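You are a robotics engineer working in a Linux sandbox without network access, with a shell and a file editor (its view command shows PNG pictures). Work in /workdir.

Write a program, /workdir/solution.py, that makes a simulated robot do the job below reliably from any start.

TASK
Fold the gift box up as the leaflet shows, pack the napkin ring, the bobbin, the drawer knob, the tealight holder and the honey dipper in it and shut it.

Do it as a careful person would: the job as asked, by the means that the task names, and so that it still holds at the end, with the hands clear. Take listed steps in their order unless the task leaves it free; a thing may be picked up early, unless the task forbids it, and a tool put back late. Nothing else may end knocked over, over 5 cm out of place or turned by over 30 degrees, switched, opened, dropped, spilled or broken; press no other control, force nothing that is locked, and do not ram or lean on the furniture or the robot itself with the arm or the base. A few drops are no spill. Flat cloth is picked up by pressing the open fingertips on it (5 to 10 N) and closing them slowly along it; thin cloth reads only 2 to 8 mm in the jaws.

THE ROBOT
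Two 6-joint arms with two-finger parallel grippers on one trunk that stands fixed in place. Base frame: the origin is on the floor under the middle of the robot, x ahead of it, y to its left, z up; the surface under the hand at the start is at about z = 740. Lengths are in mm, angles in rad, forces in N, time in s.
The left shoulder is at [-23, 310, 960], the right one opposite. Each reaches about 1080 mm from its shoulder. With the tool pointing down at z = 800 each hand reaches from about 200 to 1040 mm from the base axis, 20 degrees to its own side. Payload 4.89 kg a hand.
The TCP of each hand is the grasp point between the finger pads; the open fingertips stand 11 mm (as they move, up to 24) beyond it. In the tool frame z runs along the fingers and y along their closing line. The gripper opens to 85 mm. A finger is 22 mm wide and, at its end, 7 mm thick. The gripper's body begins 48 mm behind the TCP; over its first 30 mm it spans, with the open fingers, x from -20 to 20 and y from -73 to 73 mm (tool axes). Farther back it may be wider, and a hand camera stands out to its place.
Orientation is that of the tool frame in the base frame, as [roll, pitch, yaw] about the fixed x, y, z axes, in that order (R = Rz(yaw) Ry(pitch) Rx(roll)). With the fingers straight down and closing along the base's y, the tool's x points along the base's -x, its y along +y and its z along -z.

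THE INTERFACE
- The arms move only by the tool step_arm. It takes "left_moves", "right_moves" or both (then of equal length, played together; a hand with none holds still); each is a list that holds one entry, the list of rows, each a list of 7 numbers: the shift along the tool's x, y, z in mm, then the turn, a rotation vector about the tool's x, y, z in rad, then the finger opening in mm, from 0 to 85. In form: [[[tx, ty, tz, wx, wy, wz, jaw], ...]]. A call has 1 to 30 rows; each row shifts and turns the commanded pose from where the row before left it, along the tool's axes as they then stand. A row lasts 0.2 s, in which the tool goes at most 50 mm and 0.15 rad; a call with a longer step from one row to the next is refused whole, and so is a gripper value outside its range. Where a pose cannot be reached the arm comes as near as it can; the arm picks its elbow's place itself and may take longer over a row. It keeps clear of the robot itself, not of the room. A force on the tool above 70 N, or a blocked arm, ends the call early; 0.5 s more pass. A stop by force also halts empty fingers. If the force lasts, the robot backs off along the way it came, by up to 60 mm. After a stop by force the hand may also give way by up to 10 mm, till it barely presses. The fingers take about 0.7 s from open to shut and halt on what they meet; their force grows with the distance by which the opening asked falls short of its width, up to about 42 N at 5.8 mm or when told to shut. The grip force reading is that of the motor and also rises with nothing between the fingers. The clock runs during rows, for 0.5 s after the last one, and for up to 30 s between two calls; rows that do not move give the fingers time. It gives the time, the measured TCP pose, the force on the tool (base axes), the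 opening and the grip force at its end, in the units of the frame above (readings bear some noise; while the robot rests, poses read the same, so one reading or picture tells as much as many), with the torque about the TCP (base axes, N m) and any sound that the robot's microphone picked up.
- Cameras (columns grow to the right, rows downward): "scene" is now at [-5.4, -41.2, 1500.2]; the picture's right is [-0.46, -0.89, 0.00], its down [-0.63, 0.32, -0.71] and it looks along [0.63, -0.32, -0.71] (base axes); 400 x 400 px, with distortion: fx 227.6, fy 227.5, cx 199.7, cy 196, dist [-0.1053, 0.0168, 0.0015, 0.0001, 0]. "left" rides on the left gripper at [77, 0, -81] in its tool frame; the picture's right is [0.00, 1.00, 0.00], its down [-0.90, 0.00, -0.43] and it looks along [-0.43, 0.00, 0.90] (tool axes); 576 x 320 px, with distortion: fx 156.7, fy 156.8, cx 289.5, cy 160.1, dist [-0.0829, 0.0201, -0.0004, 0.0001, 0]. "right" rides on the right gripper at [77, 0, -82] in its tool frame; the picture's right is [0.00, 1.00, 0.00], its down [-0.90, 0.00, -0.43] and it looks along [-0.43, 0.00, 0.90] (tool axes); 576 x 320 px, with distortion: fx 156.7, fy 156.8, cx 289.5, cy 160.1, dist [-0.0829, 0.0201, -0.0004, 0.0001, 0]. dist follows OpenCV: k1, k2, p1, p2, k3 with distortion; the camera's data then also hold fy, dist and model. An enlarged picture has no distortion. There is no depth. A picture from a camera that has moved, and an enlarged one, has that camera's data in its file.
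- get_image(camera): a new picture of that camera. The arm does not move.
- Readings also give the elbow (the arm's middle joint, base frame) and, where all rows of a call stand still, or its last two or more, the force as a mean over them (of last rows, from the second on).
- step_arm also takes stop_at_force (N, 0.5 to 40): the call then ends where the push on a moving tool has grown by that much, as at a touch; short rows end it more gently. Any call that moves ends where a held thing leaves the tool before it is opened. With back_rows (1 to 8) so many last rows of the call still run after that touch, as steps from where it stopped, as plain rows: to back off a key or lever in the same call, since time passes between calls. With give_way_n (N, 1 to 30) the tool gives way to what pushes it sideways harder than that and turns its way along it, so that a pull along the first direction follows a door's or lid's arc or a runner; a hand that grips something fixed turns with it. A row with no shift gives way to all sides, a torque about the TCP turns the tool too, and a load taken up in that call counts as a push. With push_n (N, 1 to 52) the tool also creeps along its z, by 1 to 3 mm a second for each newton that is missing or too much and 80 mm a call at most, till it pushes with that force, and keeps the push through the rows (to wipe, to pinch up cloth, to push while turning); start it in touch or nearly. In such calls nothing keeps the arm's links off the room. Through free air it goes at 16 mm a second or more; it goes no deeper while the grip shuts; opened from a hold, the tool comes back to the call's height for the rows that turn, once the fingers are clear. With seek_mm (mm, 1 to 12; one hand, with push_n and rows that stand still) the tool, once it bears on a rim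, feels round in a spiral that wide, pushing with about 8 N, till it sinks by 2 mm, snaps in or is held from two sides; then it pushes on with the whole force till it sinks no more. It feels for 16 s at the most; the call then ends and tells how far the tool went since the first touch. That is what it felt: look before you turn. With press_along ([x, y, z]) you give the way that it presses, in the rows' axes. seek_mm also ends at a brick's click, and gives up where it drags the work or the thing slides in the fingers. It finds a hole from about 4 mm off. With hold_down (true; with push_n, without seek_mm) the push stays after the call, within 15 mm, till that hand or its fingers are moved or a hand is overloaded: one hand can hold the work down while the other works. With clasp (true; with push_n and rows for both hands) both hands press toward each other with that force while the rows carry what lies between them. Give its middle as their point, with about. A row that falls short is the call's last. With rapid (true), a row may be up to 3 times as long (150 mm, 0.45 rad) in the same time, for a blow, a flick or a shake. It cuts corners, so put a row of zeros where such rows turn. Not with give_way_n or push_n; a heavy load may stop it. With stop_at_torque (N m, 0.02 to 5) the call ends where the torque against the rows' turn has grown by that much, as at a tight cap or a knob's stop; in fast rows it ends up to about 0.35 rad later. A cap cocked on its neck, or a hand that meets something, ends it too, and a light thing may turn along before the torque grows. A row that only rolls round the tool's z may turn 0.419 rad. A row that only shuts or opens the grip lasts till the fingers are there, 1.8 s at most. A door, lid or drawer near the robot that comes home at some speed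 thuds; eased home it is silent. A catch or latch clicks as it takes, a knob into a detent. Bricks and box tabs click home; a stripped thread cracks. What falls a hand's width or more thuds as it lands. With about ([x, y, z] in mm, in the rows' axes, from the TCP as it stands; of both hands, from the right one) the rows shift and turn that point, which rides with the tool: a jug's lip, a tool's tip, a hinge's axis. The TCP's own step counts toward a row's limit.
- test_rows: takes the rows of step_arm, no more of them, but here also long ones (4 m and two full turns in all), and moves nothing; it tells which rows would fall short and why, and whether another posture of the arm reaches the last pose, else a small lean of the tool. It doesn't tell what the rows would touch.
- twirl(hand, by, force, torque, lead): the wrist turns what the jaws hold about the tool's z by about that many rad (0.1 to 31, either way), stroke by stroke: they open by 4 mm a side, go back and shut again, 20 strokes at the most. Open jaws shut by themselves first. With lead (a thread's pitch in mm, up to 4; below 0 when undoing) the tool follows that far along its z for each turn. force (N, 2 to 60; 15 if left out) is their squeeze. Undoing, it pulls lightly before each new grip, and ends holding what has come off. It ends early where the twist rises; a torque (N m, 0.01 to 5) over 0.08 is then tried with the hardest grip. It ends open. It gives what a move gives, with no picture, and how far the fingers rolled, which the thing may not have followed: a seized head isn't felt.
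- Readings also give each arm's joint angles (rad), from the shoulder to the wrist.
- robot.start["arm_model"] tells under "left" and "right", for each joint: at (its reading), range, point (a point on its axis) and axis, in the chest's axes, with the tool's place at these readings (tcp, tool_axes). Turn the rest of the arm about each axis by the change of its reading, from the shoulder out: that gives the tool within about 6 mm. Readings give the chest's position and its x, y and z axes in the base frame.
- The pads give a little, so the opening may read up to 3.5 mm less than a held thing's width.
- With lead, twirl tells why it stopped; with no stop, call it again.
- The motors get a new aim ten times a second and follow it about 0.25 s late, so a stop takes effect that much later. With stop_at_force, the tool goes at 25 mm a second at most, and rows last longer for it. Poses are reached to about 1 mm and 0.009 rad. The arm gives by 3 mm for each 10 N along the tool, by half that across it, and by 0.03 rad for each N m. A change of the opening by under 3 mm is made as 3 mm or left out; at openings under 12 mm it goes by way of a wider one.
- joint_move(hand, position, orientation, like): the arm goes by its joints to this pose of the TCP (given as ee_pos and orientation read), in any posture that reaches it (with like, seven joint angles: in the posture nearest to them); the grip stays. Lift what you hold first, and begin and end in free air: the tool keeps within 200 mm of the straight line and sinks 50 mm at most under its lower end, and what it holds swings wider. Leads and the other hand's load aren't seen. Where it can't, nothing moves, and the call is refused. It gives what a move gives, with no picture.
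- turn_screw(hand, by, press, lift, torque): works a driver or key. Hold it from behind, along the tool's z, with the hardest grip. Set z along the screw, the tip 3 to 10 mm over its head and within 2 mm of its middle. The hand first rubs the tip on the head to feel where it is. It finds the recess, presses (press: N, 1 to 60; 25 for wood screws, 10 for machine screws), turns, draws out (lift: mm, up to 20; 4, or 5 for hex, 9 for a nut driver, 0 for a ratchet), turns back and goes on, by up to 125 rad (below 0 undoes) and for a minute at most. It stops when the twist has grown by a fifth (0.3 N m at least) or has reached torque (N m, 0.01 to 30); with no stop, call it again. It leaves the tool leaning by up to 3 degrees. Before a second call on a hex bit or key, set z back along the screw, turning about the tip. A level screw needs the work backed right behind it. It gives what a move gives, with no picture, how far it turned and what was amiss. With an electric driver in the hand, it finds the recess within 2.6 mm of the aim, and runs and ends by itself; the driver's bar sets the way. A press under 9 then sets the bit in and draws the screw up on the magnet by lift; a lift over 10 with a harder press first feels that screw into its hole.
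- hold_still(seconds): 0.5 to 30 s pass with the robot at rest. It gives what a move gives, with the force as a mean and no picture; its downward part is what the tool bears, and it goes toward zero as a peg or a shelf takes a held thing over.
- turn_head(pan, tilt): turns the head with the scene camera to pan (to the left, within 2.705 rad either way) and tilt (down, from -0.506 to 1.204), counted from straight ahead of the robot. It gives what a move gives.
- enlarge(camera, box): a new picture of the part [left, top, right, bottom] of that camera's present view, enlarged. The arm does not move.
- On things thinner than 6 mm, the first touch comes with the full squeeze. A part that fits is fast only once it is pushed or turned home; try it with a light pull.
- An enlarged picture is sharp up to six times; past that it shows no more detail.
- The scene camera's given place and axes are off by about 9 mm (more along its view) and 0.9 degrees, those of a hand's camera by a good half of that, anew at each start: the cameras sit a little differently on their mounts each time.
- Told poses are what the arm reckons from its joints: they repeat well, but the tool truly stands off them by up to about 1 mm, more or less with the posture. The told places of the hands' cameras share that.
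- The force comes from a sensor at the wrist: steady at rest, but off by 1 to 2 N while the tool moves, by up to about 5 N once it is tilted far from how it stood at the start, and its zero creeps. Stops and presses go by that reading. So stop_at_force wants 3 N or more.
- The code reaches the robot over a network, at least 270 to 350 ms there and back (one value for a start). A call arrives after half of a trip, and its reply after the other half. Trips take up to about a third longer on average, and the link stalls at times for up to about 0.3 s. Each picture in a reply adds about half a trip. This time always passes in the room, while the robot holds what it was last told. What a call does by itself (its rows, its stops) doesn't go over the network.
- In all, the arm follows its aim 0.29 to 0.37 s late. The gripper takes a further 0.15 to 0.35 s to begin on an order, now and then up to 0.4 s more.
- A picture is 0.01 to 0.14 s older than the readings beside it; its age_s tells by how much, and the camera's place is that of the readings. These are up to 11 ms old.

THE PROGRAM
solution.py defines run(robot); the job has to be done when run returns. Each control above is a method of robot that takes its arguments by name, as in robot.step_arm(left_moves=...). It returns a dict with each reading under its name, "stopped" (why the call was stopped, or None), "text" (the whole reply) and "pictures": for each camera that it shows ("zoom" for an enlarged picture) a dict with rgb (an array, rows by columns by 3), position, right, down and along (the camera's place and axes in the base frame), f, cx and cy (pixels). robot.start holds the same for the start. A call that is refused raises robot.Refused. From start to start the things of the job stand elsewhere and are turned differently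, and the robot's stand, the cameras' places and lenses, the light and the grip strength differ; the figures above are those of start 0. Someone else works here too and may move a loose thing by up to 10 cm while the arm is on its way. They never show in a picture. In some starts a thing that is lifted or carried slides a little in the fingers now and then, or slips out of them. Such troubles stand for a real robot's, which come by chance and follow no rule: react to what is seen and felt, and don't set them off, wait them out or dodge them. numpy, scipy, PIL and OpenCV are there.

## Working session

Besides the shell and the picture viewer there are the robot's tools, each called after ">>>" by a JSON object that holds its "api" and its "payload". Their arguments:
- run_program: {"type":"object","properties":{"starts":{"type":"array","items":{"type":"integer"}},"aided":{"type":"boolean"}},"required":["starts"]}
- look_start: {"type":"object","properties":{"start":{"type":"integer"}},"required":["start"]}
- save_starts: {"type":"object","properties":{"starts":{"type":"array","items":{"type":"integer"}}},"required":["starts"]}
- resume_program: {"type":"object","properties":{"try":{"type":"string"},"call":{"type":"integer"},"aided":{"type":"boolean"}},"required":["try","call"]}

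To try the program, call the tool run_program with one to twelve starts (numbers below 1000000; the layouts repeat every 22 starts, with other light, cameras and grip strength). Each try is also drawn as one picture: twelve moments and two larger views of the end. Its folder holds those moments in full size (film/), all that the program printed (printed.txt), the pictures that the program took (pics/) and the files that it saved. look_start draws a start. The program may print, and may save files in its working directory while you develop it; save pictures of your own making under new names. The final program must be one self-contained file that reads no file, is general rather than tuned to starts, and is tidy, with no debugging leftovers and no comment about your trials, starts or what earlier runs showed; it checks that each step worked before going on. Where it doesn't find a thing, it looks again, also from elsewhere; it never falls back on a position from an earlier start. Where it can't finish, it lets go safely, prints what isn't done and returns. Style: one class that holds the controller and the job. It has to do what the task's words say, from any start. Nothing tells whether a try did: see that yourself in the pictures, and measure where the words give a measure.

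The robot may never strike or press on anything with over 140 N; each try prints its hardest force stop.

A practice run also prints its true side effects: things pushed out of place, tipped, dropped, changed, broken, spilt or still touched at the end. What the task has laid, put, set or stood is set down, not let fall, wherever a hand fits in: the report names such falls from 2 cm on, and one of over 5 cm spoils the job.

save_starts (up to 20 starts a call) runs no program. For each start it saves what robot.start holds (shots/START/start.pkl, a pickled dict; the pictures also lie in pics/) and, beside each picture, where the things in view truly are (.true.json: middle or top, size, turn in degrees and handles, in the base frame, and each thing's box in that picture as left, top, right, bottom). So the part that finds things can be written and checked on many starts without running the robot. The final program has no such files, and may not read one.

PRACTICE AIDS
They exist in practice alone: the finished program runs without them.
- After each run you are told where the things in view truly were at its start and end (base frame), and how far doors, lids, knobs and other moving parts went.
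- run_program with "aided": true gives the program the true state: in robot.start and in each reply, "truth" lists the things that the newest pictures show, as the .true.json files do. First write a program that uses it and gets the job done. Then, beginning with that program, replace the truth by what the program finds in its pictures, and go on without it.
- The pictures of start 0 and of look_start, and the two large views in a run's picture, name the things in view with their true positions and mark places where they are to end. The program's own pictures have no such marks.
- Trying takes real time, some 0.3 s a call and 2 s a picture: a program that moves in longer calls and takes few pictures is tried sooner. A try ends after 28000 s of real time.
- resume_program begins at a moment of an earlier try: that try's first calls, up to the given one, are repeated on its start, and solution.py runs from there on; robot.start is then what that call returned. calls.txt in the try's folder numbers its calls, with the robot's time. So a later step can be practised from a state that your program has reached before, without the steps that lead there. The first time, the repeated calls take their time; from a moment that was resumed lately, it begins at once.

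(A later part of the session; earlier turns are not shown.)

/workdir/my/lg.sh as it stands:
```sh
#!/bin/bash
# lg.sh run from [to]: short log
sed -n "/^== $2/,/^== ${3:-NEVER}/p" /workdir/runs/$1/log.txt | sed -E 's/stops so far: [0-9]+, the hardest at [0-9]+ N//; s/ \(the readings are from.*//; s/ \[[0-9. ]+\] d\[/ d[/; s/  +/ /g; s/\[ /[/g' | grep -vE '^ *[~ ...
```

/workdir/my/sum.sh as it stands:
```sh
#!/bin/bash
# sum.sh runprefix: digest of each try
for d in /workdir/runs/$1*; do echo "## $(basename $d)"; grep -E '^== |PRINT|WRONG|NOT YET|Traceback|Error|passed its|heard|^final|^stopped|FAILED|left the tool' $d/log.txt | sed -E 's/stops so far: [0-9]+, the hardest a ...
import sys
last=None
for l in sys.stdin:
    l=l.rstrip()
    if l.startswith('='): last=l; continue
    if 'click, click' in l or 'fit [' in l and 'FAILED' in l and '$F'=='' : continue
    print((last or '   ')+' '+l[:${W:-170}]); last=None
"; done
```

>>> {"api": "run_program", "payload": {"starts": [112,113,114,115,116,117,118,119], "aided": true}}

```text
start 112: the program ran to its end; ended at 1039 s after 422 calls; force stops 0; side effects: drawer knob was dropped, not set down; drawer knob was let fall 7 cm into its place; picture: runs/089_start112/film.png
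truly, at the start (base frame, mm): gift box middle [690.0, 434.0, 742.0], turned 58.0 degrees; napkin ring middle [879.0, 126.0, 751.0], turned 33.0 degrees; gift box inside top [688.0, 435.0, 743.0], turned 58.0 degrees; bobbin middle [808.0, 172.0, 752.0], turned -179.0 degrees; drawer knob middle [887.0, 256.0, 752.0], turned 56.0 degrees; tealight holder middle [985.0, 297.0, 751.0], turned -122.0 degrees; honey dipper middle [987.0, 150.0, 751.0], turned -140.0 degrees; gift box left back ear middle [520.0, 397.0, 742.0], turned to -0.0 degrees (shut 90.0, open 0.0); gift box back wall middle [582.0, 500.0, 742.0], turned to -0.1 degrees (shut 90.0, open 0.0); gift box left lid wing middle [419.0, 470.0, 741.0], turned to 0.0 degrees (shut 90.0, open 0.0); gift box lid middle [480.0, 563.0, 741.0], turned to 0.1 degrees (shut 90.0, open 0.0); gift box left side middle [626.0, 331.0, 742.0], turned to -0.0 degrees (shut 90.0, open 0.0); gift box right back ear middle [646.0, 602.0, 742.0], turned to -0.0 degrees (shut 90.0, open 0.0); gift box right lid wing middle [535.0, 659.0, 741.0], turned to 0.0 degrees (shut 90.0, open 0.0); gift box lid flap middle [381.0, 624.0, 741.0], turned to -0.0 degrees (shut 90.0, open 0.0); gift box right side middle [753.0, 537.0, 742.0], turned to -0.0 degrees (shut 90.0, open 0.0)
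truly, at the end (base frame, mm): gift box middle [606.0, 254.0, 741.0], turned 45.0 degrees; napkin ring middle [624.0, 290.0, 754.0], turned 93.0 degrees; gift box inside top [605.0, 255.0, 743.0], turned 45.0 degrees; bobbin middle [616.0, 197.0, 755.0], turned 121.0 degrees; drawer knob middle [704.0, 252.0, 755.0], turned 136.0 degrees; tealight holder middle [569.0, 236.0, 754.0], turned -2.0 degrees
truly, parts that move: gift box left back ear turns from 90 (shut) to 0 (open) degrees: -0 at the start, -74.6 to 162.3 on the way, 89.4 at the end; gift box back wall turns from 90 (shut) to 0 (open) degrees: -0.1 at the start, -0.1 to 90.5 on the way, 87.5 at the end; gift box left lid wing turns from 90 (shut) to 0 (open) degrees: 0 at the start, 0 to 172 on the way, 97.3 at the end; gift box lid turns from 90 (shut) to 0 (open) degrees: 0.1 at the start, -2 to 93.2 on the way, 93.2 at the end; gift box left side turns from 90 (shut) to 0 (open) degrees: -0 at the start, -0 to 159.6 on the way, 90 at the end; gift box right back ear turns from 90 (shut) to 0 (open) degrees: -0 at the start, -78.9 to 158 on the way, 89.4 at the end; gift box right lid wing turns from 90 (shut) to 0 (open) degrees: 0 at the start, 0 to 172 on the way, 96.7 at the end; gift box lid flap turns from 90 (shut) to 0 (open) degrees: -0 at the start, -0 to 130.6 on the way, 86.5 at the end
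Trying again: the box is not where it was.
Trying again: the box is not where it was.
Trying again: the place for the honey dipper was not free.
Trying again: the place for the drawer knob was not free.
The box is folded, packed and shut.

start 113: the program ran to its end; ended at 988 s after 404 calls; force stops 0; side effects: none; picture: runs/089_start113/film.png
truly, at the start (base frame, mm): gift box middle [753.0, 306.0, 741.0], turned 39.0 degrees; napkin ring middle [921.0, 231.0, 754.0], turned 7.0 degrees; gift box inside top [752.0, 308.0, 743.0], turned 39.0 degrees; bobbin middle [955.0, 328.0, 752.0], turned 171.0 degrees; drawer knob middle [951.0, 115.0, 752.0], turned -108.0 degrees; tealight holder middle [1038.0, 282.0, 751.0], turned 34.0 degrees; honey dipper middle [774.0, 54.0, 751.0], turned 35.0 degrees; gift box left lid wing middle [510.0, 432.0, 741.0], turned to 0.0 degrees (shut 90.0, open 0.0); gift box lid middle [599.0, 499.0, 741.0], turned to 0.0 degrees (shut 90.0, open 0.0); gift box left back ear middle [580.0, 329.0, 741.0], turned to 0.0 degrees (shut 90.0, open 0.0); gift box back wall middle [674.0, 405.0, 741.0], turned to -0.0 degrees (shut 90.0, open 0.0); gift box lid flap middle [526.0, 589.0, 741.0], turned to 0.0 degrees (shut 90.0, open 0.0); gift box right lid wing middle [683.0, 571.0, 741.0], turned to 0.0 degrees (shut 90.0, open 0.0); gift box right back ear middle [768.0, 479.0, 741.0], turned to 0.0 degrees (shut 90.0, open 0.0); gift box left side middle [658.0, 231.0, 741.0], turned to 0.0 degrees (shut 90.0, open 0.0); gift box right side middle [847.0, 382.0, 741.0], turned to 0.0 degrees (shut 90.0, open 0.0)
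truly, at the end (base frame, mm): gift box middle [599.0, 271.0, 741.0], turned 44.0 degrees; napkin ring middle [621.0, 310.0, 754.0], turned 74.0 degrees; gift box inside top [598.0, 272.0, 743.0], turned 44.0 degrees; bobbin middle [609.0, 214.0, 755.0], turned 110.0 degrees; tealight holder middle [560.0, 249.0, 754.0], turned -58.0 degrees; honey dipper middle [550.0, 318.0, 754.0], turned -137.0 degrees; gift box right back ear middle [581.0, 391.0, 766.0], turned to 89.5 degrees (shut 90.0, open 0.0); gift box back wall middle [528.0, 345.0, 766.0], turned to 87.5 degrees (shut 90.0, open 0.0)
truly, parts that move: gift box left lid wing turns from 90 (shut) to 0 (open) degrees: 0 at the start, 0 to 172 on the way, 97.1 at the end; gift box lid turns from 90 (shut) to 0 (open) degrees: 0 at the start, -1.5 to 94.4 on the way, 94.4 at the end; gift box left back ear turns from 90 (shut) to 0 (open) degrees: 0 at the start, -73.3 to 160.7 on the way, 89.4 at the end; gift box back wall turns from 90 (shut) to 0 (open) degrees: -0 at the start, -0 to 90.5 on the way, 87.5 at the end; gift box lid flap turns from 90 (shut) to 0 (open) degrees: 0 at the start, 0 to 130.1 on the way, 85.4 at the end; gift box right lid wing turns from 90 (shut) to 0 (open) degrees: 0 at the start, 0 to 172 on the way, 96.5 at the end; gift box right back ear turns from 90 (shut) to 0 (open) degrees: 0 at the start, -78.9 to 158.6 on the way, 89.5 at the end; gift box left side turns from 90 (shut) to 0 (open) degrees: 0 at the start, 0 to 159.2 on the way, 90.1 at the end
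Trying again: the place for the napkin ring was not free.
Trying again: the box is not where it was.
Trying again: the place for the tealight holder was not free.
The box is folded, packed and shut.

start 114: the program ran to its end; ended at 1099 s after 454 calls; force stops 0; side effects: honey dipper was dropped, not set down; honey dipper was let fall 8 cm into its place; picture: runs/089_start114/film.png
truly, at the start (base frame, mm): gift box middle [618.0, -179.0, 741.0], turned 22.0 degrees; napkin ring middle [669.0, -522.0, 751.0], turned -101.0 degrees; gift box inside top [617.0, -178.0, 743.0], turned 22.0 degrees; bobbin middle [820.0, -598.0, 752.0], turned 119.0 degrees; drawer knob middle [853.0, -504.0, 752.0], turned -8.0 degrees; tealight holder middle [693.0, -419.0, 751.0], turned -27.0 degrees; honey dipper middle [586.0, -500.0, 751.0], turned 117.0 degrees; gift box back wall middle [571.0, -63.0, 741.0], turned to -0.0 degrees (shut 90.0, open 0.0); gift box lid middle [526.0, 49.0, 741.0], turned to 0.0 degrees (shut 90.0, open 0.0); gift box right back ear middle [683.0, -18.0, 741.0], turned to 0.0 degrees (shut 90.0, open 0.0); gift box left back ear middle [459.0, -108.0, 741.0], turned to 0.0 degrees (shut 90.0, open 0.0); gift box right lid wing middle [627.0, 94.0, 741.0], turned to 0.0 degrees (shut 90.0, open 0.0); gift box left lid wing middle [421.0, 11.0, 741.0], turned to 0.0 degrees (shut 90.0, open 0.0); gift box lid flap middle [482.0, 157.0, 741.0], turned to 0.0 degrees (shut 90.0, open 0.0); gift box right side middle [730.0, -134.0, 741.0], turned to 0.0 degrees (shut 90.0, open 0.0); gift box left side middle [506.0, -224.0, 741.0], turned to 0.0 degrees (shut 90.0, open 0.0)
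truly, at the end (base frame, mm): gift box middle [564.0, -144.0, 741.0], turned 0.0 degrees; napkin ring middle [596.0, -101.0, 754.0], turned -101.0 degrees; gift box inside top [564.0, -142.0, 743.0], turned 0.0 degrees; bobbin middle [505.0, -193.0, 755.0], turned 171.0 degrees; drawer knob middle [602.0, -190.0, 755.0], turned -22.0 degrees; tealight holder middle [508.0, -81.0, 754.0], turned -16.0 degrees; honey dipper middle [582.0, -142.0, 752.0], turned 165.0 degrees; vane middle [545.0, 483.0, 768.0], turned -90.0 degrees; vane middle [601.0, 483.0, 768.0], turned -90.0 degrees; vane hub middle [570.0, 655.0, 749.0], turned -90.0 degrees; vane middle [657.0, 483.0, 768.0], turned -90.0 degrees
truly, parts that move: gift box back wall turns from 90 (shut) to 0 (open) degrees: -0 at the start, -0 to 90.5 on the way, 87.5 at the end; gift box lid turns from 90 (shut) to 0 (open) degrees: 0 at the start, -2.8 to 93.3 on the way, 93.3 at the end; gift box right back ear turns from 90 (shut) to 0 (open) degrees: 0 at the start, -78.8 to 160.4 on the way, 89.4 at the end; gift box left back ear turns from 90 (shut) to 0 (open) degrees: 0 at the start, -73.9 to 162.3 on the way, 89.4 at the end; gift box right lid wing turns from 90 (shut) to 0 (open) degrees: 0 at the start, 0 to 172 on the way, 96.9 at the end; gift box left lid wing turns from 90 (shut) to 0 (open) degrees: 0 at the start, 0 to 172 on the way, 97.6 at the end; gift box lid flap turns from 90 (shut) to 0 (open) degrees: 0 at the start, 0 to 129.3 on the way, 86.4 at the end; gift box right side turns from 90 (shut) to 0 (open) degrees: 0 at the start, 0 to 160.9 on the way, 89.6 at the end
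Trying again: the box is not where it was.
Trying again: the place for the honey dipper was not free.
Trying again: the place for the tealight holder was not free.
Trying again: something is in a hand's way.
Trying again: something is in a hand's way.
Trying again: something is in a hand's way.
The box is folded, packed and shut.

start 115: the program ran to its end; ended at 1060 s after 450 calls; force stops 0; side effects: honey dipper was let fall 4 cm into its place; picture: runs/089_start115/film.png
truly, at the start (base frame, mm): gift box middle [699.0, 420.0, 742.0], turned 23.0 degrees; napkin ring middle [845.0, 39.0, 751.0], turned -7.0 degrees; gift box inside top [698.0, 421.0, 743.0], turned 23.0 degrees; bobbin middle [939.0, 270.0, 752.0], turned 171.0 degrees; drawer knob middle [973.0, 146.0, 752.0], turned -112.0 degrees; tealight holder middle [1026.0, 200.0, 751.0], turned -174.0 degrees; honey dipper middle [882.0, 130.0, 751.0], turned -31.0 degrees; gift box left side middle [587.0, 373.0, 742.0], turned to -0.0 degrees (shut 90.0, open 0.0); gift box back wall middle [650.0, 536.0, 742.0], turned to -0.1 degrees (shut 90.0, open 0.0); gift box left back ear middle [539.0, 489.0, 742.0], turned to -0.0 degrees (shut 90.0, open 0.0); gift box right side middle [810.0, 466.0, 742.0], turned to -0.0 degrees (shut 90.0, open 0.0); gift box front wall middle [747.0, 304.0, 742.0], turned to -0.0 degrees (shut 90.0, open 0.0); gift box left front ear middle [636.0, 256.0, 742.0], turned to -0.0 degrees (shut 90.0, open 0.0); gift box right back ear middle [762.0, 582.0, 742.0], turned to -0.0 degrees (shut 90.0, open 0.0); gift box lid middle [604.0, 647.0, 741.0], turned to 0.1 degrees (shut 90.0, open 0.0); gift box left lid wing middle [500.0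, 608.0, 741.0], turned to 0.0 degrees (shut 90.0, open 0.0)
truly, at the end (base frame, mm): gift box middle [626.0, 312.0, 741.0], turned 44.0 degrees; napkin ring middle [845.0, 39.0, 751.0], turned -7.0 degrees; gift box inside top [625.0, 313.0, 743.0], turned 44.0 degrees; bobbin middle [939.0, 270.0, 752.0], turned 171.0 degrees; drawer knob middle [973.0, 146.0, 752.0], turned -112.0 degrees; tealight holder middle [1026.0, 200.0, 751.0], turned -174.0 degrees; honey dipper middle [692.0, 263.0, 784.0], turned 14.0 degrees; gift box lid flap middle [417.0, 527.0, 893.0], turned to 66.2 degrees (shut 90.0, open 0.0); gift box right lid wing middle [541.0, 529.0, 839.0], turned to 96.8 degrees (shut 90.0, open 0.0); gift box lid middle [471.0, 472.0, 821.0], turned to -1.1 degrees (shut 90.0, open 0.0); gift box left lid wing middle [412.0, 404.0, 839.0], turned to 96.5 degrees (shut 90.0, open 0.0); gift box back wall middle [541.0, 399.0, 755.0], turned to 34.1 degrees (shut 90.0, open 0.0); gift box right back ear middle [606.0, 433.0, 766.0], turned to 83.9 degrees (shut 90.0, open 0.0); gift box left back ear middle [506.0, 335.0, 765.0], turned to 86.4 degrees (shut 90.0, open 0.0)
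truly, parts that move: gift box left side turns from 90 (shut) to 0 (open) degrees: -0 at the start, -0 to 160.2 on the way, 89.9 at the end; gift box back wall turns from 90 (shut) to 0 (open) degrees: -0.1 at the start, -0.1 to 89.8 on the way, 34.1 at the end; gift box left back ear turns from 90 (shut) to 0 (open) degrees: -0 at the start, -76.6 to 160.8 on the way, 86.4 at the end; gift box right side turns from 90 (shut) to 0 (open) degrees: -0 at the start, -0 to 161 on the way, 89 at the end; gift box front wall turns from 90 (shut) to 0 (open) degrees: -0 at the start, -0 to 92.5 on the way, 89.4 at the end; gift box left front ear turns from 90 (shut) to 0 (open) degrees: -0 at the start, -76.7 to 144.3 on the way, 89.6 at the end; gift box right back ear turns from 90 (shut) to 0 (open) degrees: -0 at the start, -78.9 to 158.2 on the way, 83.9 at the end; gift box lid turns from 90 (shut) to 0 (open) degrees: 0.1 at the start, -1.7 to 11.4 on the way, -1.1 at the end
Trying again: the box is not where it was.
Trying again: the box is not where it was.
Trying again: not all the things are to be seen.
Trying again: not all the things are to be seen.
Trying again: not all the things are to be seen.
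Trying again: not all the things are to be seen.
Trying again: not all the things are to be seen.
Trying again: not all the things are to be seen.
Trying again: not all the things are to be seen.
Not done: honey dipper; tealight holder; napkin ring; bobbin; drawer knob; shut

start 116: the program ran to its end; ended at 999 s after 407 calls; force stops 0; side effects: honey dipper was dropped, not set down; honey dipper was let fall 8 cm into its place; picture: runs/089_start116/film.png
truly, at the start (base frame, mm): gift box middle [801.0, 324.0, 741.0], turned 26.0 degrees; napkin ring middle [886.0, 77.0, 751.0], turned -81.0 degrees; gift box inside top [801.0, 325.0, 743.0], turned 26.0 degrees; bobbin middle [988.0, 106.0, 752.0], turned -123.0 degrees; drawer knob middle [998.0, 261.0, 754.0], turned 143.0 degrees; tealight holder middle [948.0, 5.0, 751.0], turned -142.0 degrees; honey dipper middle [1083.0, 193.0, 751.0], turned -175.0 degrees; gift box left back ear middle [638.0, 384.0, 741.0], turned to 0.0 degrees (shut 90.0, open 0.0); gift box left side middle [693.0, 271.0, 741.0], turned to 0.0 degrees (shut 90.0, open 0.0); gift box left lid wing middle [593.0, 500.0, 741.0], turned to 0.0 degrees (shut 90.0, open 0.0); gift box back wall middle [747.0, 437.0, 741.0], turned to -0.0 degrees (shut 90.0, open 0.0); gift box left front ear middle [749.0, 157.0, 741.0], turned to -0.0 degrees (shut 90.0, open 0.0); gift box lid middle [694.0, 545.0, 741.0], turned to 0.0 degrees (shut 90.0, open 0.0); gift box front wall middle [856.0, 211.0, 741.0], turned to -0.0 degrees (shut 90.0, open 0.0); gift box wall top middle [868.0, 186.0, 741.0], turned to -0.0 degrees (shut 90.0, open 0.0); gift box lid flap middle [643.0, 650.0, 741.0], turned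 to 0.0 degrees (shut 90.0, open 0.0)
truly, at the end (base frame, mm): gift box middle [587.0, 276.0, 741.0], turned 43.0 degrees; napkin ring middle [609.0, 314.0, 754.0], turned -24.0 degrees; gift box inside top [586.0, 277.0, 743.0], turned 43.0 degrees; bobbin middle [597.0, 221.0, 755.0], turned -155.0 degrees; drawer knob middle [640.0, 272.0, 755.0], turned 143.0 degrees; gift box right back ear middle [572.0, 396.0, 766.0], turned to 89.4 degrees (shut 90.0, open 0.0); gift box back wall middle [518.0, 351.0, 766.0], turned to 87.6 degrees (shut 90.0, open 0.0)
truly, parts that move: gift box left back ear turns from 90 (shut) to 0 (open) degrees: 0 at the start, -75.3 to 158.8 on the way, 89.4 at the end; gift box left side turns from 90 (shut) to 0 (open) degrees: 0 at the start, 0 to 159.8 on the way, 89.3 at the end; gift box left lid wing turns from 90 (shut) to 0 (open) degrees: 0 at the start, 0 to 172 on the way, 97.4 at the end; gift box back wall turns from 90 (shut) to 0 (open) degrees: -0 at the start, -0 to 90.5 on the way, 87.6 at the end; gift box left front ear turns from 90 (shut) to 0 (open) degrees: -0 at the start, -75.4 to 141.4 on the way, 89.6 at the end; gift box lid turns from 90 (shut) to 0 (open) degrees: 0 at the start, -2.1 to 92.9 on the way, 92.9 at the end; gift box front wall turns from 90 (shut) to 0 (open) degrees: -0 at the start, -0 to 92.5 on the way, 89.4 at the end; gift box wall top turns from 90 (shut) to 0 (open) degrees: -0 at the start, -0 to 97.8 on the way, 86.2 at the end
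Trying again: the box is not where it was.
Trying again: the box is not where it was.
Trying again: the place for the honey dipper was not free.
Trying again: the place for the tealight holder was not free.
The box is folded, packed and shut.

start 117: the program ran to its end; ended at 1067 s after 417 calls; force stops 0; side effects: drawer knob was dropped, not set down; drawer knob was let fall 8 cm into its place; picture: runs/089_start117/film.png
truly, at the start (base frame, mm): gift box middle [740.0, 289.0, 741.0], turned 36.0 degrees; napkin ring middle [1092.0, 231.0, 751.0], turned -107.0 degrees; gift box inside top [739.0, 291.0, 743.0], turned 36.0 degrees; bobbin middle [831.0, 19.0, 752.0], turned -10.0 degrees; drawer knob middle [944.0, 337.0, 752.0], turned 116.0 degrees; tealight holder middle [1019.0, 141.0, 751.0], turned -37.0 degrees; honey dipper middle [892.0, 152.0, 753.0], turned 145.0 degrees; gift box lid middle [596.0, 489.0, 741.0], turned to 0.0 degrees (shut 90.0, open 0.0); gift box back wall middle [666.0, 392.0, 741.0], turned to -0.0 degrees (shut 90.0, open 0.0); gift box left lid wing middle [504.0, 427.0, 741.0], turned to 0.0 degrees (shut 90.0, open 0.0); gift box right lid wing middle [684.0, 557.0, 741.0], turned to 0.0 degrees (shut 90.0, open 0.0); gift box left back ear middle [569.0, 321.0, 741.0], turned to 0.0 degrees (shut 90.0, open 0.0); gift box right back ear middle [764.0, 461.0, 741.0], turned to 0.0 degrees (shut 90.0, open 0.0); gift box lid flap middle [528.0, 583.0, 741.0], turned to 0.0 degrees (shut 90.0, open 0.0); gift box left side middle [642.0, 219.0, 741.0], turned to 0.0 degrees (shut 90.0, open 0.0); gift box right side middle [837.0, 360.0, 741.0], turned to 0.0 degrees (shut 90.0, open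 0.0)
truly, at the end (base frame, mm): gift box middle [614.0, 252.0, 741.0], turned 43.0 degrees; napkin ring middle [645.0, 301.0, 754.0], turned -20.0 degrees; gift box inside top [613.0, 254.0, 743.0], turned 43.0 degrees; bobbin middle [625.0, 198.0, 755.0], turned -72.0 degrees; drawer knob middle [669.0, 243.0, 755.0], turned 72.0 degrees; honey dipper middle [569.0, 301.0, 752.0], turned 44.0 degrees
truly, parts that move: gift box lid turns from 90 (shut) to 0 (open) degrees: 0 at the start, -0.6 to 92.2 on the way, 92.2 at the end; gift box back wall turns from 90 (shut) to 0 (open) degrees: -0 at the start, -0 to 90.5 on the way, 89.6 at the end; gift box left lid wing turns from 90 (shut) to 0 (open) degrees: 0 at the start, 0 to 172 on the way, 96.8 at the end; gift box right lid wing turns from 90 (shut) to 0 (open) degrees: 0 at the start, 0 to 172 on the way, 97.2 at the end; gift box left back ear turns from 90 (shut) to 0 (open) degrees: 0 at the start, -75 to 158.9 on the way, 89.6 at the end; gift box right back ear turns from 90 (shut) to 0 (open) degrees: 0 at the start, -78.9 to 157.8 on the way, 89.6 at the end; gift box lid flap turns from 90 (shut) to 0 (open) degrees: 0 at the start, 0 to 131.4 on the way, 87.9 at the end; gift box left side turns from 90 (shut) to 0 (open) degrees: 0 at the start, 0 to 159.7 on the way, 89.4 at the end
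Trying again: the place for the honey dipper was not free.
Trying again: the box is not where it was.
Trying again: the box is not where it was.
Trying again: the place for the drawer knob was not free.
The box is folded, packed and shut.

start 118: the program ran to its end; ended at 982 s after 390 calls; force stops 0; side effects: honey dipper was dropped, not set down; honey dipper was let fall 8 cm into its place; picture: runs/089_start118/film.png
truly, at the start (base frame, mm): gift box middle [687.0, 411.0, 741.0], turned 38.0 degrees; napkin ring middle [1005.0, 265.0, 751.0], turned -43.0 degrees; gift box inside top [686.0, 412.0, 743.0], turned 38.0 degrees; bobbin middle [922.0, 261.0, 752.0], turned -74.0 degrees; drawer knob middle [920.0, 74.0, 752.0], turned -161.0 degrees; tealight holder middle [815.0, 15.0, 751.0], turned -86.0 degrees; honey dipper middle [1084.0, 185.0, 751.0], turned 48.0 degrees; gift box left side middle [591.0, 337.0, 741.0], turned to 0.0 degrees (shut 90.0, open 0.0); gift box left back ear middle [515.0, 437.0, 741.0], turned to 0.0 degrees (shut 90.0, open 0.0); gift box left front ear middle [669.0, 236.0, 741.0], turned to -0.0 degrees (shut 90.0, open 0.0); gift box back wall middle [610.0, 510.0, 741.0], turned to -0.0 degrees (shut 90.0, open 0.0); gift box left lid wing middle [447.0, 541.0, 741.0], turned to 0.0 degrees (shut 90.0, open 0.0); gift box front wall middle [764.0, 311.0, 741.0], turned to -0.0 degrees (shut 90.0, open 0.0); gift box lid middle [537.0, 606.0, 741.0], turned to 0.0 degrees (shut 90.0, open 0.0); gift box wall top middle [780.0, 289.0, 741.0], turned to 0.0 degrees (shut 90.0, open 0.0); gift box inner wall middle [797.0, 268.0, 741.0], turned to 0.0 degrees (shut 90.0, open 0.0)
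truly, at the end (base frame, mm): gift box middle [583.0, 272.0, 741.0], turned 43.0 degrees; napkin ring middle [609.0, 257.0, 754.0], turned -32.0 degrees; gift box inside top [582.0, 273.0, 743.0], turned 43.0 degrees; bobbin middle [597.0, 211.0, 755.0], turned -89.0 degrees; tealight holder middle [550.0, 241.0, 754.0], turned -44.0 degrees; honey dipper middle [551.0, 328.0, 754.0], turned -131.0 degrees; gift box right back ear middle [567.0, 391.0, 766.0], turned to 89.4 degrees (shut 90.0, open 0.0); gift box back wall middle [513.0, 346.0, 766.0], turned to 87.5 degrees (shut 90.0, open 0.0)
truly, parts that move: gift box left side turns from 90 (shut) to 0 (open) degrees: 0 at the start, 0 to 160 on the way, 89.3 at the end; gift box left back ear turns from 90 (shut) to 0 (open) degrees: 0 at the start, -75.8 to 156.8 on the way, 89.4 at the end; gift box left front ear turns from 90 (shut) to 0 (open) degrees: -0 at the start, -75.8 to 141.6 on the way, 89.6 at the end; gift box back wall turns from 90 (shut) to 0 (open) degrees: -0 at the start, -0 to 90.5 on the way, 87.5 at the end; gift box left lid wing turns from 90 (shut) to 0 (open) degrees: 0 at the start, 0 to 172 on the way, 97.5 at the end; gift box front wall turns from 90 (shut) to 0 (open) degrees: -0 at the start, -0 to 92.7 on the way, 89.4 at the end; gift box lid turns from 90 (shut) to 0 (open) degrees: 0 at the start, -0.2 to 93.2 on the way, 93.2 at the end; gift box wall top turns from 90 (shut) to 0 (open) degrees: 0 at the start, 0 to 97.8 on the way, 88.8 at the end
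Trying again: the box is not where it was.
Trying again: the place for the honey dipper was not free.
Trying again: the place for the bobbin was not free.
The box is folded, packed and shut.

start 119: the program ran to its end; ended at 926 s after 377 calls; force stops 0; side effects: bobbin was dropped, not set down; tealight holder was dropped, not set down; bobbin was let fall 7 cm into its place; tealight holder was let fall 7 cm into its place; picture: runs/089_start119/film.png
truly, at the start (base frame, mm): gift box middle [656.0, -215.0, 742.0], turned -4.0 degrees; napkin ring middle [686.0, -600.0, 751.0], turned -24.0 degrees; gift box inside top [656.0, -213.0, 743.0], turned -4.0 degrees; bobbin middle [755.0, -498.0, 752.0], turned 56.0 degrees; drawer knob middle [551.0, -522.0, 752.0], turned -133.0 degrees; tealight holder middle [901.0, -409.0, 751.0], turned -116.0 degrees; honey dipper middle [863.0, -489.0, 751.0], turned 11.0 degrees; gift box left back ear middle [543.0, -82.0, 742.0], turned to -0.0 degrees (shut 90.0, open 0.0); gift box inner wall middle [644.0, -394.0, 742.0], turned to 0.0 degrees (shut 90.0, open 0.0); gift box left front ear middle [527.0, -334.0, 742.0], turned to -0.0 degrees (shut 90.0, open 0.0); gift box left side middle [535.0, -207.0, 742.0], turned to -0.0 degrees (shut 90.0, open 0.0); gift box left lid wing middle [561.0, 41.0, 741.0], turned to 0.0 degrees (shut 90.0, open 0.0); gift box wall top middle [646.0, -367.0, 742.0], turned to 0.0 degrees (shut 90.0, open 0.0); gift box front wall middle [648.0, -340.0, 742.0], turned to -0.0 degrees (shut 90.0, open 0.0); gift box back wall middle [664.0, -89.0, 742.0], turned to -0.1 degrees (shut 90.0, open 0.0)
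truly, at the end (base frame, mm): gift box middle [554.0, -121.0, 741.0], turned -4.0 degrees; napkin ring middle [598.0, -117.0, 754.0], turned 32.0 degrees; gift box inside top [555.0, -119.0, 743.0], turned -4.0 degrees; bobbin middle [520.0, -166.0, 755.0], turned 149.0 degrees; drawer knob middle [587.0, -166.0, 755.0], turned -46.0 degrees; vane middle [545.0, 483.0, 768.0], turned -90.0 degrees; vane middle [601.0, 483.0, 768.0], turned -90.0 degrees; vane hub middle [570.0, 655.0, 749.0], turned -90.0 degrees; vane middle [657.0, 483.0, 768.0], turned -90.0 degrees
truly, parts that move: gift box left back ear turns from 90 (shut) to 0 (open) degrees: -0 at the start, -75.1 to 158.3 on the way, 89.4 at the end; gift box inner wall turns from 90 (shut) to 0 (open) degrees: 0 at the start, 0 to 119 on the way, 89.7 at the end; gift box left front ear turns from 90 (shut) to 0 (open) degrees: -0 at the start, -75.1 to 145.1 on the way, 89.6 at the end; gift box left side turns from 90 (shut) to 0 (open) degrees: -0 at the start, -0 to 159.7 on the way, 89.3 at the end; gift box left lid wing turns from 90 (shut) to 0 (open) degrees: 0 at the start, 0 to 172 on the way, 97.6 at the end; gift box wall top turns from 90 (shut) to 0 (open) degrees: 0 at the start, 0 to 97.9 on the way, 89.5 at the end; gift box front wall turns from 90 (shut) to 0 (open) degrees: -0 at the start, -0 to 92.6 on the way, 89.4 at the end; gift box back wall turns from 90 (shut) to 0 (open) degrees: -0.1 at the start, -0.1 to 90.5 on the way, 87.5 at the end
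Trying again: the box is not where it was.
Trying again: the box is not where it was.
Trying again: the box is not where it was.
Trying again: the place for the tealight holder was not free.
Trying again: the place for the bobbin was not free.
The box is folded, packed and shut.
```

```bash
cd /workdir/my; W=150 ./sum.sh 089 | grep -vE 'final|left the tool|is folded'
```

```text
## 089_start112
    PRINT faults {'right lid wing': False, 'left side': False} {'honey dipper', 'tealight holder'} {'honey dipper': 0.8, 'drawer knob': 0.8}
=left side#76 PRINT SHOVED [ 1.8 -50.4 0. ]
    PRINT Trying again: the box is not where it was.
     WRONG {'left side': (43, 0.0)}
=right lid wing#211 PRINT SHOVED [63.3 11.1 0. ]
    PRINT Trying again: the box is not where it was.
=honey dipper#295 PRINT LOST honey dipper [31.3 8.4 0. ]
    PRINT DROPPED honey dipper 0.8 [ 42.3 -21.6 111.1]
    PRINT found honey dipper [ 35.9 -45.3 13. ] [-2.3 -4.8 1. ] tilt 144
    PRINT Trying again: the place for the honey dipper was not free.
=tealight holder#335 PRINT LOST tealight holder [54.3 45.9 0. ]
    PRINT found tealight holder [ 303.2 -271.8 13. ] [ 0.6 -0.9 2. ] tilt 0
=drawer knob#375 PRINT DROPPED drawer knob 0.8 [ 69.7 -80.5 108.8]
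    PRINT found drawer knob [-64.7 44.9 13. ] [-177.7 -8. -5. ] tilt 75
    PRINT Trying again: the place for the drawer knob was not free.
=shut#390 PRINT found drawer knob [ 55.4 -60.4 13. ] [-18.5 -0.8 -5. ] tilt 75
## 089_start113
    PRINT faults {'right back ear': False, 'right side': False} {'bobbin', 'napkin ring'} {'napkin ring': 0.8, 'tealight holder': 0.0}
=right side#22 PRINT LOST napkin ring [71.1 -6.3 0. ]
    PRINT found napkin ring [ 82.9 -163.1 13. ] [-2.9 -0.4 -1. ] tilt 0
    PRINT DROPPED napkin ring 0.8 [ -17.1 -243.1 108.8]
    PRINT found napkin ring [ -16. -253.5 13. ] [-1.5 -0.7 2. ] tilt 0
    PRINT Trying again: the place for the napkin ring was not free.
=right back ear#140 PRINT SHOVED [63.4 67.1 0. ]
    PRINT Trying again: the box is not where it was.
=tealight holder#313 PRINT DROPPED tealight holder 0.0 [ 323.1 -301. 111.2]
    PRINT found tealight holder [ 309.5 -274.8 13. ] [-1. 0.4 2. ] tilt 0
    PRINT Trying again: the place for the tealight holder was not free.
=tealight holder#328 PRINT found tealight holder [ 307.9 -276.4 13. ] [-1.1 -0.6 2. ] tilt 0
=bobbin#354 PRINT LOST bobbin [ -3.7 -27.7 0. ]
## 089_start114
    PRINT faults {'right front ear': False, 'tealight holder': False} {'drawer knob', 'honey dipper'} {'honey dipper': 0.8, 'tealight holder': 1.0}
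=right front ear#89 PRINT SHOVED [ 2.3 53.4 0. ]
    PRINT Trying again: the box is not where it was.
=honey dipper#273 PRINT LOST honey dipper [-48.2 -66.1 0. ]
    PRINT found honey dipper [ 26.9 -376.9 13. ] [0. 0.2 2. ] tilt 0
    PRINT DROPPED honey dipper 0.8 [ 5.5 -21.8 108.8]
    PRINT found honey dipper [17.2 3.3 13. ] [2.2 0.5 1. ] tilt 177
    PRINT Trying again: the place for the honey dipper was not free.
=tealight holder#299 PRINT SHOVED [ -2. -45.8 0. ]
    PRINT DROPPED tealight holder 1.0 [-12. 54. 108.8]
    PRINT found tealight holder [-15.5 -32.3 13. ] [ -3.8 -69. -4. ] tilt 6
    PRINT Trying again: the place for the tealight holder was not free.
=napkin ring#322 PRINT Trying again: something is in a hand's way.
=napkin ring#330 PRINT found napkin ring [ 110.3 -350.8 13. ] [ 0.3 -0.3 2. ] tilt 0
    PRINT Trying again: something is in a hand's way.
    PRINT Trying again: something is in a hand's way.
=napkin ring#347 PRINT found napkin ring [ 108.9 -350.9 13. ] [ 0.2 -1. 2. ] tilt 0
=drawer knob#382 PRINT LOST drawer knob [-49.4 30.4 0. ]
    PRINT found drawer knob [ 291.6 -359.3 13. ] [ 1.5 -1.8 1. ] tilt 0
=shut#398 PRINT found tealight holder [-15. 71.4 13. ] [ 2.2 -19.7 -5. ] tilt 8
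    PRINT found tealight holder [-56.2 56.9 13. ] [ 1.7 -6.9 -1. ] tilt 0
## 089_start115
    PRINT faults {'right front ear': False, 'left side': False} {'bobbin', 'tealight holder'} {'tealight holder': 1.0, 'honey dipper': 0.6}
=left side#69 PRINT SHOVED [62.8 35.9 0. ]
    PRINT Trying again: the box is not where it was.
=right front ear#112 PRINT SHOVED [-6.5 78.1 0. ]
    PRINT Trying again: the box is not where it was.
=honey dipper#310 PRINT DROPPED honey dipper 0.6 [ 20.7 -83.7 108.8]
    PRINT Trying again: not all the things are to be seen.
=honey dipper#339 PRINT Trying again: not all the things are to be seen.
=honey dipper#365 PRINT Trying again: not all the things are to be seen.
=honey dipper#382 PRINT Trying again: not all the things are to be seen.
=honey dipper#399 PRINT Trying again: not all the things are to be seen.
=honey dipper#416 PRINT Trying again: not all the things are to be seen.
=honey dipper#433 PRINT Trying again: not all the things are to be seen.
    PRINT Not done: honey dipper; tealight holder; napkin ring; bobbin; drawer knob; shut
## 089_start116
    PRINT faults {'left lid wing': False, 'right back ear': False} {'tealight holder', 'honey dipper'} {'tealight holder': 0.35, 'honey dipper': 1.0}
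=right back ear#114 PRINT SHOVED [ 17.2 -86.2 0. ]
    PRINT Trying again: the box is not where it was.
=left lid wing#244 PRINT SHOVED [-16.8 75.7 0. ]
    PRINT Trying again: the box is not where it was.
     WRONG {'left lid wing': (7, 19.9)}
=honey dipper#292 PRINT LOST honey dipper [-88.8 20.7 0. ]
    PRINT found honey dipper [ 304.8 -398.9 13. ] [-1.1 2.3 2. ] tilt 0
    PRINT DROPPED honey dipper 1.0 [ 7.8 64.1 108.3]
    PRINT found honey dipper [-3.2 66.9 13. ] [ 3.6 -1.9 0. ] tilt 72
    PRINT Trying again: the place for the honey dipper was not free.
=tealight holder#315 PRINT LOST tealight holder [ 35.9 -15.8 0. ]
    PRINT DROPPED tealight holder 0.35 [ 39.1 -285.2 111.2]
    PRINT found tealight holder [ 27.7 -314.8 13. ] [ 1.1 -0.1 2. ] tilt 0
    PRINT Trying again: the place for the tealight holder was not free.
=tealight holder#332 PRINT found tealight holder [ 27.6 -312.7 13. ] [-0.4 1.4 2. ] tilt 0
## 089_start117
    PRINT faults {'front wall': False, 'left back ear': False} {'napkin ring', 'honey dipper'} {'drawer knob': 0.8, 'honey dipper': 0.0}
=right side#22 PRINT LOST honey dipper [ 47.1 -73.9 0. ]
    PRINT found honey dipper [ 43.7 -201. 13. ] [-0.1 -1.2 0. ] tilt 2
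    PRINT DROPPED honey dipper 0.0 [ 43.7 -201. 108.8]
    PRINT found honey dipper [ 5.9 -213.5 13. ] [0.5 0.6 2. ] tilt 144
    PRINT Trying again: the place for the honey dipper was not free.
=left back ear#146 PRINT SHOVED [ 80.1 -12.9 0. ]
    PRINT Trying again: the box is not where it was.
=front wall#188 PRINT SHOVED [-17.8 -44.7 0. ]
    PRINT Trying again: the box is not where it was.
=napkin ring#339 PRINT LOST napkin ring [-48.2 18.1 0. ]
    PRINT found napkin ring [ 329.9 -346.9 13. ] [-1. -0.2 2. ] tilt 0
=drawer knob#367 PRINT DROPPED drawer knob 0.8 [ 88.3 -67.6 108.8]
    PRINT found drawer knob [ 32.2 -66.4 13. ] [ 4.9 10.1 -2. ] tilt 180
    PRINT Trying again: the place for the drawer knob was not free.
## 089_start118
    PRINT faults {'right front ear': False, 'napkin ring': False} {'tealight holder', 'bobbin'} {'bobbin': 1.0, 'honey dipper': 1.0}
=right front ear#77 PRINT SHOVED [66.1 53.9 0. ]
    PRINT Trying again: the box is not where it was.
=honey dipper#262 PRINT DROPPED honey dipper 1.0 [ 9. 65.8 109.8]
    PRINT found honey dipper [10.4 66. 13. ] [ 2.4 -1.9 -1. ] tilt 36
    PRINT Trying again: the place for the honey dipper was not free.
=tealight holder#283 PRINT LOST tealight holder [10.1 88.9 0. ]
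    PRINT found tealight holder [ -21.3 -340. 13. ] [-0.3 0.1 2. ] tilt 0
=napkin ring#299 PRINT SHOVED [34.7 43.4 0. ]
=bobbin#321 PRINT LOST bobbin [34.8 72.6 0. ]
    PRINT found bobbin [ 239.3 -239.2 13. ] [-0.5 0.8 1. ] tilt 0
    PRINT DROPPED bobbin 1.0 [-30. -54. 108.8]
    PRINT found bobbin [-36.6 -44.9 13. ] [-9.7 3.9 -2. ] tilt 0
    PRINT Trying again: the place for the bobbin was not free.
=shut#363 PRINT found napkin ring [ -1.6 -42.8 13. ] [ 2.8 -17.8 -1. ] tilt 0
## 089_start119
    PRINT faults {'front wall': False, 'right lid wing': False} {'drawer knob', 'napkin ring'} {'bobbin': 1.0, 'tealight holder': 1.0}
=right front ear#68  WRONG {'right front ear': (91, 74.2)}
=left back ear#101  WRONG {'left back ear': (92, 81.8)}
=front wall#112 PRINT SHOVED [ 26.8 -91.4 0. ]
    PRINT Trying again: the box is not where it was.
=right lid wing#180 PRINT SHOVED [21.4 52.3 0. ]
    PRINT Trying again: the box is not where it was.
=lid flap#223 PRINT Trying again: the box is not where it was.
=tealight holder#283  ! 753.3 heard: thud
    PRINT DROPPED tealight holder 1.0 [-36. 12. 108.8]
    PRINT found tealight holder [-32.6 11.4 13. ] [ 2.7 -0.9 -1. ] tilt 0
    PRINT Trying again: the place for the tealight holder was not free.
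=napkin ring#303 PRINT LOST napkin ring [ 12.9 -59.1 0. ]
    PRINT found napkin ring [ 162.3 -470.8 13. ] [-1. 1. 2.] tilt 0
=bobbin#319 PRINT DROPPED bobbin 1.0 [-30. -48. 108.8]
    PRINT found bobbin [-28.4 -48.6 13. ] [ 1.3 0.2 -2. ] tilt 0
    PRINT Trying again: the place for the bobbin was not free.
=drawer knob#339 PRINT LOST drawer knob [-1.9 20.1 0. ]
```

```bash
cd /workdir/my; X='TRAVELOFF|ADRIFT|^plan' W=170 ./lg.sh 089_start112 "drawer knob" end | head -32; X='TRAVELOFF|ADRIFT|^plan' W=170 ./lg.sh 089_start114 "tealight" "bobbin" | head -50; X='TRAVELOFF|ADRIFT|^plan' W=170 ./lg.sh 089_start118 "napkin" "bobbin" | head -20; ls ../runs/089_start112/v3[789]*.pkl ../runs/089_start114/v3[0-4]*.pkl ../runs/089_start115/v3[12]*.pkl ../runs/089_start118/v3[016]*.pkl | sed 's/.*start//' | tr '\n' ' '
```

```text
== drawer knob #375 t=938 cpu=51
refind drawer knob 3.0 [0.41311968338164623] #377 942.0 L [204.5 -234. 103.6] F [-1 -1 0] j58 d[1.2 -2.2] -0.0 
lifted #380 949.2 L [204.4 -233.9 108.9] F [0 -1 -1] j33 d[1.2 -2.2] -0.0 
PRINT DROPPED drawer knob 0.8 [69.7 -80.5 108.8]
things [1.5] #387 960.6 d[1.1 -2.3] -0.1 
 found ('drawer', array([-177.7, -8. ]))
PRINT found drawer knob [-64.7 44.9 13. ] [-177.7 -8. -5. ] tilt 75
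set drawer knob [-267.1 277.3 0. ] #387 960.6 d[1.1 -2.3] -0.1 
PRINT Trying again: the place for the drawer knob was not free.
 fit [390] ok [(314, 318)] d[0.5 -0.5] -0.3 lid -3(-1)+-3.1 BW 35(35)+-2.6 | LBE 95(87) RS 93(89)
== drawer knob #390 t=966 cpu=53
== shut #390 t=966 cpu=53
 fit [392] ok [(142, 144)] d[2.8 -1. ] 0.0 | LBE 95(87) RS 93(89)
things [1.2] #394 970.3 d[2.8 -1. ] 0.1 
 found ('drawer', array([-18.5, -0.8]))
PRINT found drawer knob [55.4 -60.4 13. ] [-18.5 -0.8 -5. ] tilt 75
 fit [396] ok [(391, 397)] d[0.6 0. ] -0.4 lid -1(-1)+-3.1 BW 34(35)+-2.6 | LBE 95(87) RS 93(89)
shut ('left', (90, -20), 5, 17.004643513527718) #396 972.6 d[0.6 0. ] -0.4 
 fit [399, 400] ok [(158, 179), (214, 216)] d[-0.8 -0.2] -0.2 | LBE 95(87) RS 93(89)
over #405 996.1 L [3.4 77.2 62.7] F [1 0 1] j80 R [0.1 -134.5 161.2] F [0 -1 1] j0 d[1. -2.1] -0.7 LBE=90 BW=90 lid=73 RBE=90
tucked #406 999.6 L [3.7 78.2 63.4] F [1 3 1] j81 R [-0.1 -100.3 100.9] F [1 -5 3] j0 d[1.1 1.1] -1.0 BW=86 lid=78 flap=111
in 4.5 #407 1002.6 L [4.1 74.2 45.7] F [-2 5 16] j84 R [0.1 -111.5 75.6] F [0 -2 1] j0 d[2. 0.4] -0.9 BW=89 lid=86 flap=101
left #408 1005.3 L [4.2 73.6 45.6] F [-2 3 14] j85 R [-0.7 -74.7 126.3] F [0 -1 2] j0 d[2. 0.6] -0.8 
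home #409 1008.5 L [5.2 72.9 45.8] F [1 0 2] j80 R [-0. -75.4 88.8] F [0 -1 2] j0 d[2.5 -3.2] -1.0 BW=88 lid=90 flap=90
over #411 1013.1 L [4.6 77.7 67. ] F [1 -1 -1] j80 R [0.1 -134. 161.3] F [0 0 2] j0 d[1.8 -3.5] -1.0 
tucked #412 1016.6 L [4.6 77.6 66.9] F [0 -1 -1] j80 R [0.3 -94.7 100.7] F [0 -1 2] j0 d[1.9 -3.4] -0.9 
in 3.9 #413 1019.6 L [4.9 73.1 45.1] F [1 -1 0] j80 R [-0.4 -109.9 76.1] F [1 1 3] j0 d[1.6 -13.2] -0.6 lid=92 flap=87
left #414 1022.4 L [4.9 73.2 45.1] F [1 -1 0] j80 R [-0.3 -74.8 125.9] F [0 -1 2] j0 d[0.6 -35.4] -0.2 
home #415 1025.5 L [4.9 73.1 45.1] F [1 -1 0] j80 R [0.2 -74.2 75.6] F [0 -1 3] j0 d[0.6 -35.4] -0.2 
up #416 1027.5 L [4. 74.6 105.6] F [1 0 -1] j80 R [0.1 -74.3 135.6] F [0 0 2] j0 d[0.6 -35.4] -0.2 
 fit [419] ok [(351, 351)] d[3.2 0.4] -0.0 lid 92(93)+-1.2 flap 86(86)+-8.0 BW 88(88)+-1.3 | LBE 95(89) RBE 82(89) RS 93(89)
 fit [419] ok [(354, 354)] d[3.2 0.5] -0.0 lid 92(93)+-1.2 flap 87(86)+-8.0 BW 88(88)+-1.3 | LBE 95(89) RBE 82(89) RS 93(89)
== tealight holder #299 t=757 cpu=44
 fit [301, 302] ok [(184, 184), (320, 323)] d[2. -0.3] -0.1 | LBE 91(84) LW 102(98)
PRINT SHOVED [-2. -45.8 0. ] 
refind tealight holder 1.5 [0.45966309469395983] #309 779.8 R [134.3 -295.5 98.7] F [1 0 1] j79 d[2.2 -48.9] -0.0 
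lifted #312 787.1 R [134. -295.4 109.4] F [1 0 0] j55 d[2.2 -48.9] -0.0 
PRINT DROPPED tealight holder 1.0 [-12. 54. 108.8]
things [1.9] #319 799.5 d[2.1 -48.7] -0.4 lid=-2
 found ('tealig', array([-3.8, -69. ]))
PRINT found tealight holder [-15.5 -32.3 13. ] [-3.8 -69. -4. ] tilt 6
set tealight holder [-151. 261.5 0. ] #319 799.5 d[2.1 -48.7] -0.4 
PRINT Trying again: the place for the tealight holder was not free.
 fit [322] ok [(380, 394)] d[1.2 -0.8] -0.1 lid -2(-2)+-3.1 BW 28(28)+-2.6 | LBE 91(84) LW 102(98)
== tealight holder #322 t=806 cpu=46
== napkin ring #322 t=806 cpu=46
moves [('drag', array([0. , 22.9, 0. ]))] #322 806.5 d[1.2 -0.8] -0.1 
 fit [324, 325] ok [(377, 381), (106, 107)] d[-1. -1.2] -0.4 | LBE 91(84) LW 102(98)
PRINT Trying again: something is in a hand's way.
 fit [330] ok [(347, 351)] d[1.4 -0.2] -0.4 lid -3(-2)+-3.3 BW 28(28)+-2.8 | LBE 91(84) LW 102(98)
== napkin ring #330 t=824 cpu=47
things [1.7] #332 829.2 d[1.4 -0.2] -0.4 
 found ('napkin', array([0.3, -0.3]))
PRINT found napkin ring [110.3 -350.8 13. ] [0.3 -0.3 2. ] tilt 0
moves [('drag', array([0. , 23.4, 0. ]))] #332 829.2 d[1.4 -0.2] -0.4 
 fit [334, 335] ok [(380, 384), (106, 108)] d[-1. -1.3] -0.4 | LBE 91(84) LW 102(98)
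PRINT Trying again: something is in a hand's way.
 fit [340] ok [(340, 345)] d[1.5 -0.3] -0.4 lid -3(-2)+-3.4 BW 28(28)+-2.8 | LBE 91(84) LW 102(98)
moves [('drag', array([0. , 23.3, 0. ]))] #340 845.7 d[1.5 -0.3] -0.4 
 fit [342, 343] ok [(117, 117), (288, 290)] d[1.5 0. ] -0.3 | LBE 91(84) LW 102(98)
PRINT Trying again: something is in a hand's way.
 fit [347] ok [(332, 337)] d[-0.3 0.5] -0.3 lid -4(-2)+-3.3 BW 30(28)+-2.7 | LBE 91(84) LW 102(98)
== napkin ring #347 t=860 cpu=49
things [1.6] #349 863.8 d[-0.3 0.6] -0.4 
 found ('napkin', array([0.2, -1. ]))
PRINT found napkin ring [108.9 -350.9 13. ] [0.2 -1. 2. ] tilt 0
moves [('drag', array([0., 24., 0.]))] #349 863.8 d[-0.3 0.6] -0.4 
 fit [351, 352] ok [(369, 371), (97, 97)] d[-2.1 -1.5] -0.7 | LBE 91(84) LW 102(98)
 fit [358] ok [(370, 396)] d[-0.8 1. ] -0.2 lid -5(-2)+-3.1 BW 30(27)+-2.6 | LBE 91(84) LW 102(98)
moves [] #358 881.0 d[-0.8 1. ] -0.2 
refind napkin ring 3.5 [1.0007812259372197] #360 886.6 R [107.9 -377. 100.9] F [1 0 0] j68 d[-0.9 1.1] -0.2 
lifted #363 894.8 R [107.2 -378.1 109.2] F [1 -1 0] j44 d[-0.9 1.1] -0.2 
down #367 905.2 R [30.8 42. 27.6] F [1 -1 1] j44 d[-0.9 1. ] -0.1 
 fit [370] ok [(139, 147)] d[-2.4 0.7] -0.0 | LBE 91(84) LW 102(98)
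set napkin ring [3.4 -1.1 -3. ] #370 912.0 R [49.5 13.5 153.4] F [0 0 0] j85 d[-2.4 0.7] -0.0 
== bobbin #370 t=912 cpu=51
== napkin ring #299 t=789 cpu=41
 fit [301, 302] ok [(114, 117), (184, 184)] d[-1.8 -0.5] 0.1 | LBE 89(84)
PRINT SHOVED [34.7 43.4 0. ] 
refind napkin ring 2.5 [0.4967268941320606] #309 811.0 L [287.2 -291.3 103.5] F [1 0 0] j68 d[35.2 38.7] 2.8 
lifted #312 818.1 L [287.1 -290.9 111.1] F [1 -1 -1] j44 d[35.2 38.7] 2.8 
down #316 827.8 L [42.4 12.8 29.7] F [1 -1 0] j44 d[35.1 38.7] 2.8 
 fit [319] FAILED [(14, 156)] d[35.1 38.7] 2.8 | LBE 89(83)
 fit [321] ok [(368, 386)] d[-0.8 -0.5] 0.2 lid -1(0)+-3.3 BW 31(30)+-2.7 | LBE 89(83)
set napkin ring [-34.8 -39. -3. ] #321 836.0 d[-0.8 -0.5] 0.2 
== bobbin #321 t=836 cpu=43
112/v375.pkl 112/v377.pkl 112/v387.pkl 112/v390.pkl 112/v392.pkl 112/v394.pkl 112/v396.pkl 112/v399.pkl 114/v301.pkl 114/v302.pkl 114/v309.pkl 114/v319.pkl 114/v322.pkl 114/v324.pkl 114/v325.pkl 114/v330.pkl 114/v332.pkl 114/v334.pkl 114/v335.pkl 114/v340.pkl 114/v342.pkl 114/v343.pkl 114/v347.pkl 114/v349.pkl 115/v310.pkl 115/v312.pkl 115/v322.pkl 115/v324.pkl 115/v326.pkl 115/v328.pkl 118/v301.pkl 118/v302.pkl 118/v309.pkl 118/v319.pkl 118/v363.pkl 118/v365.pkl 118/v367.pkl 118/v369.pkl 
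```

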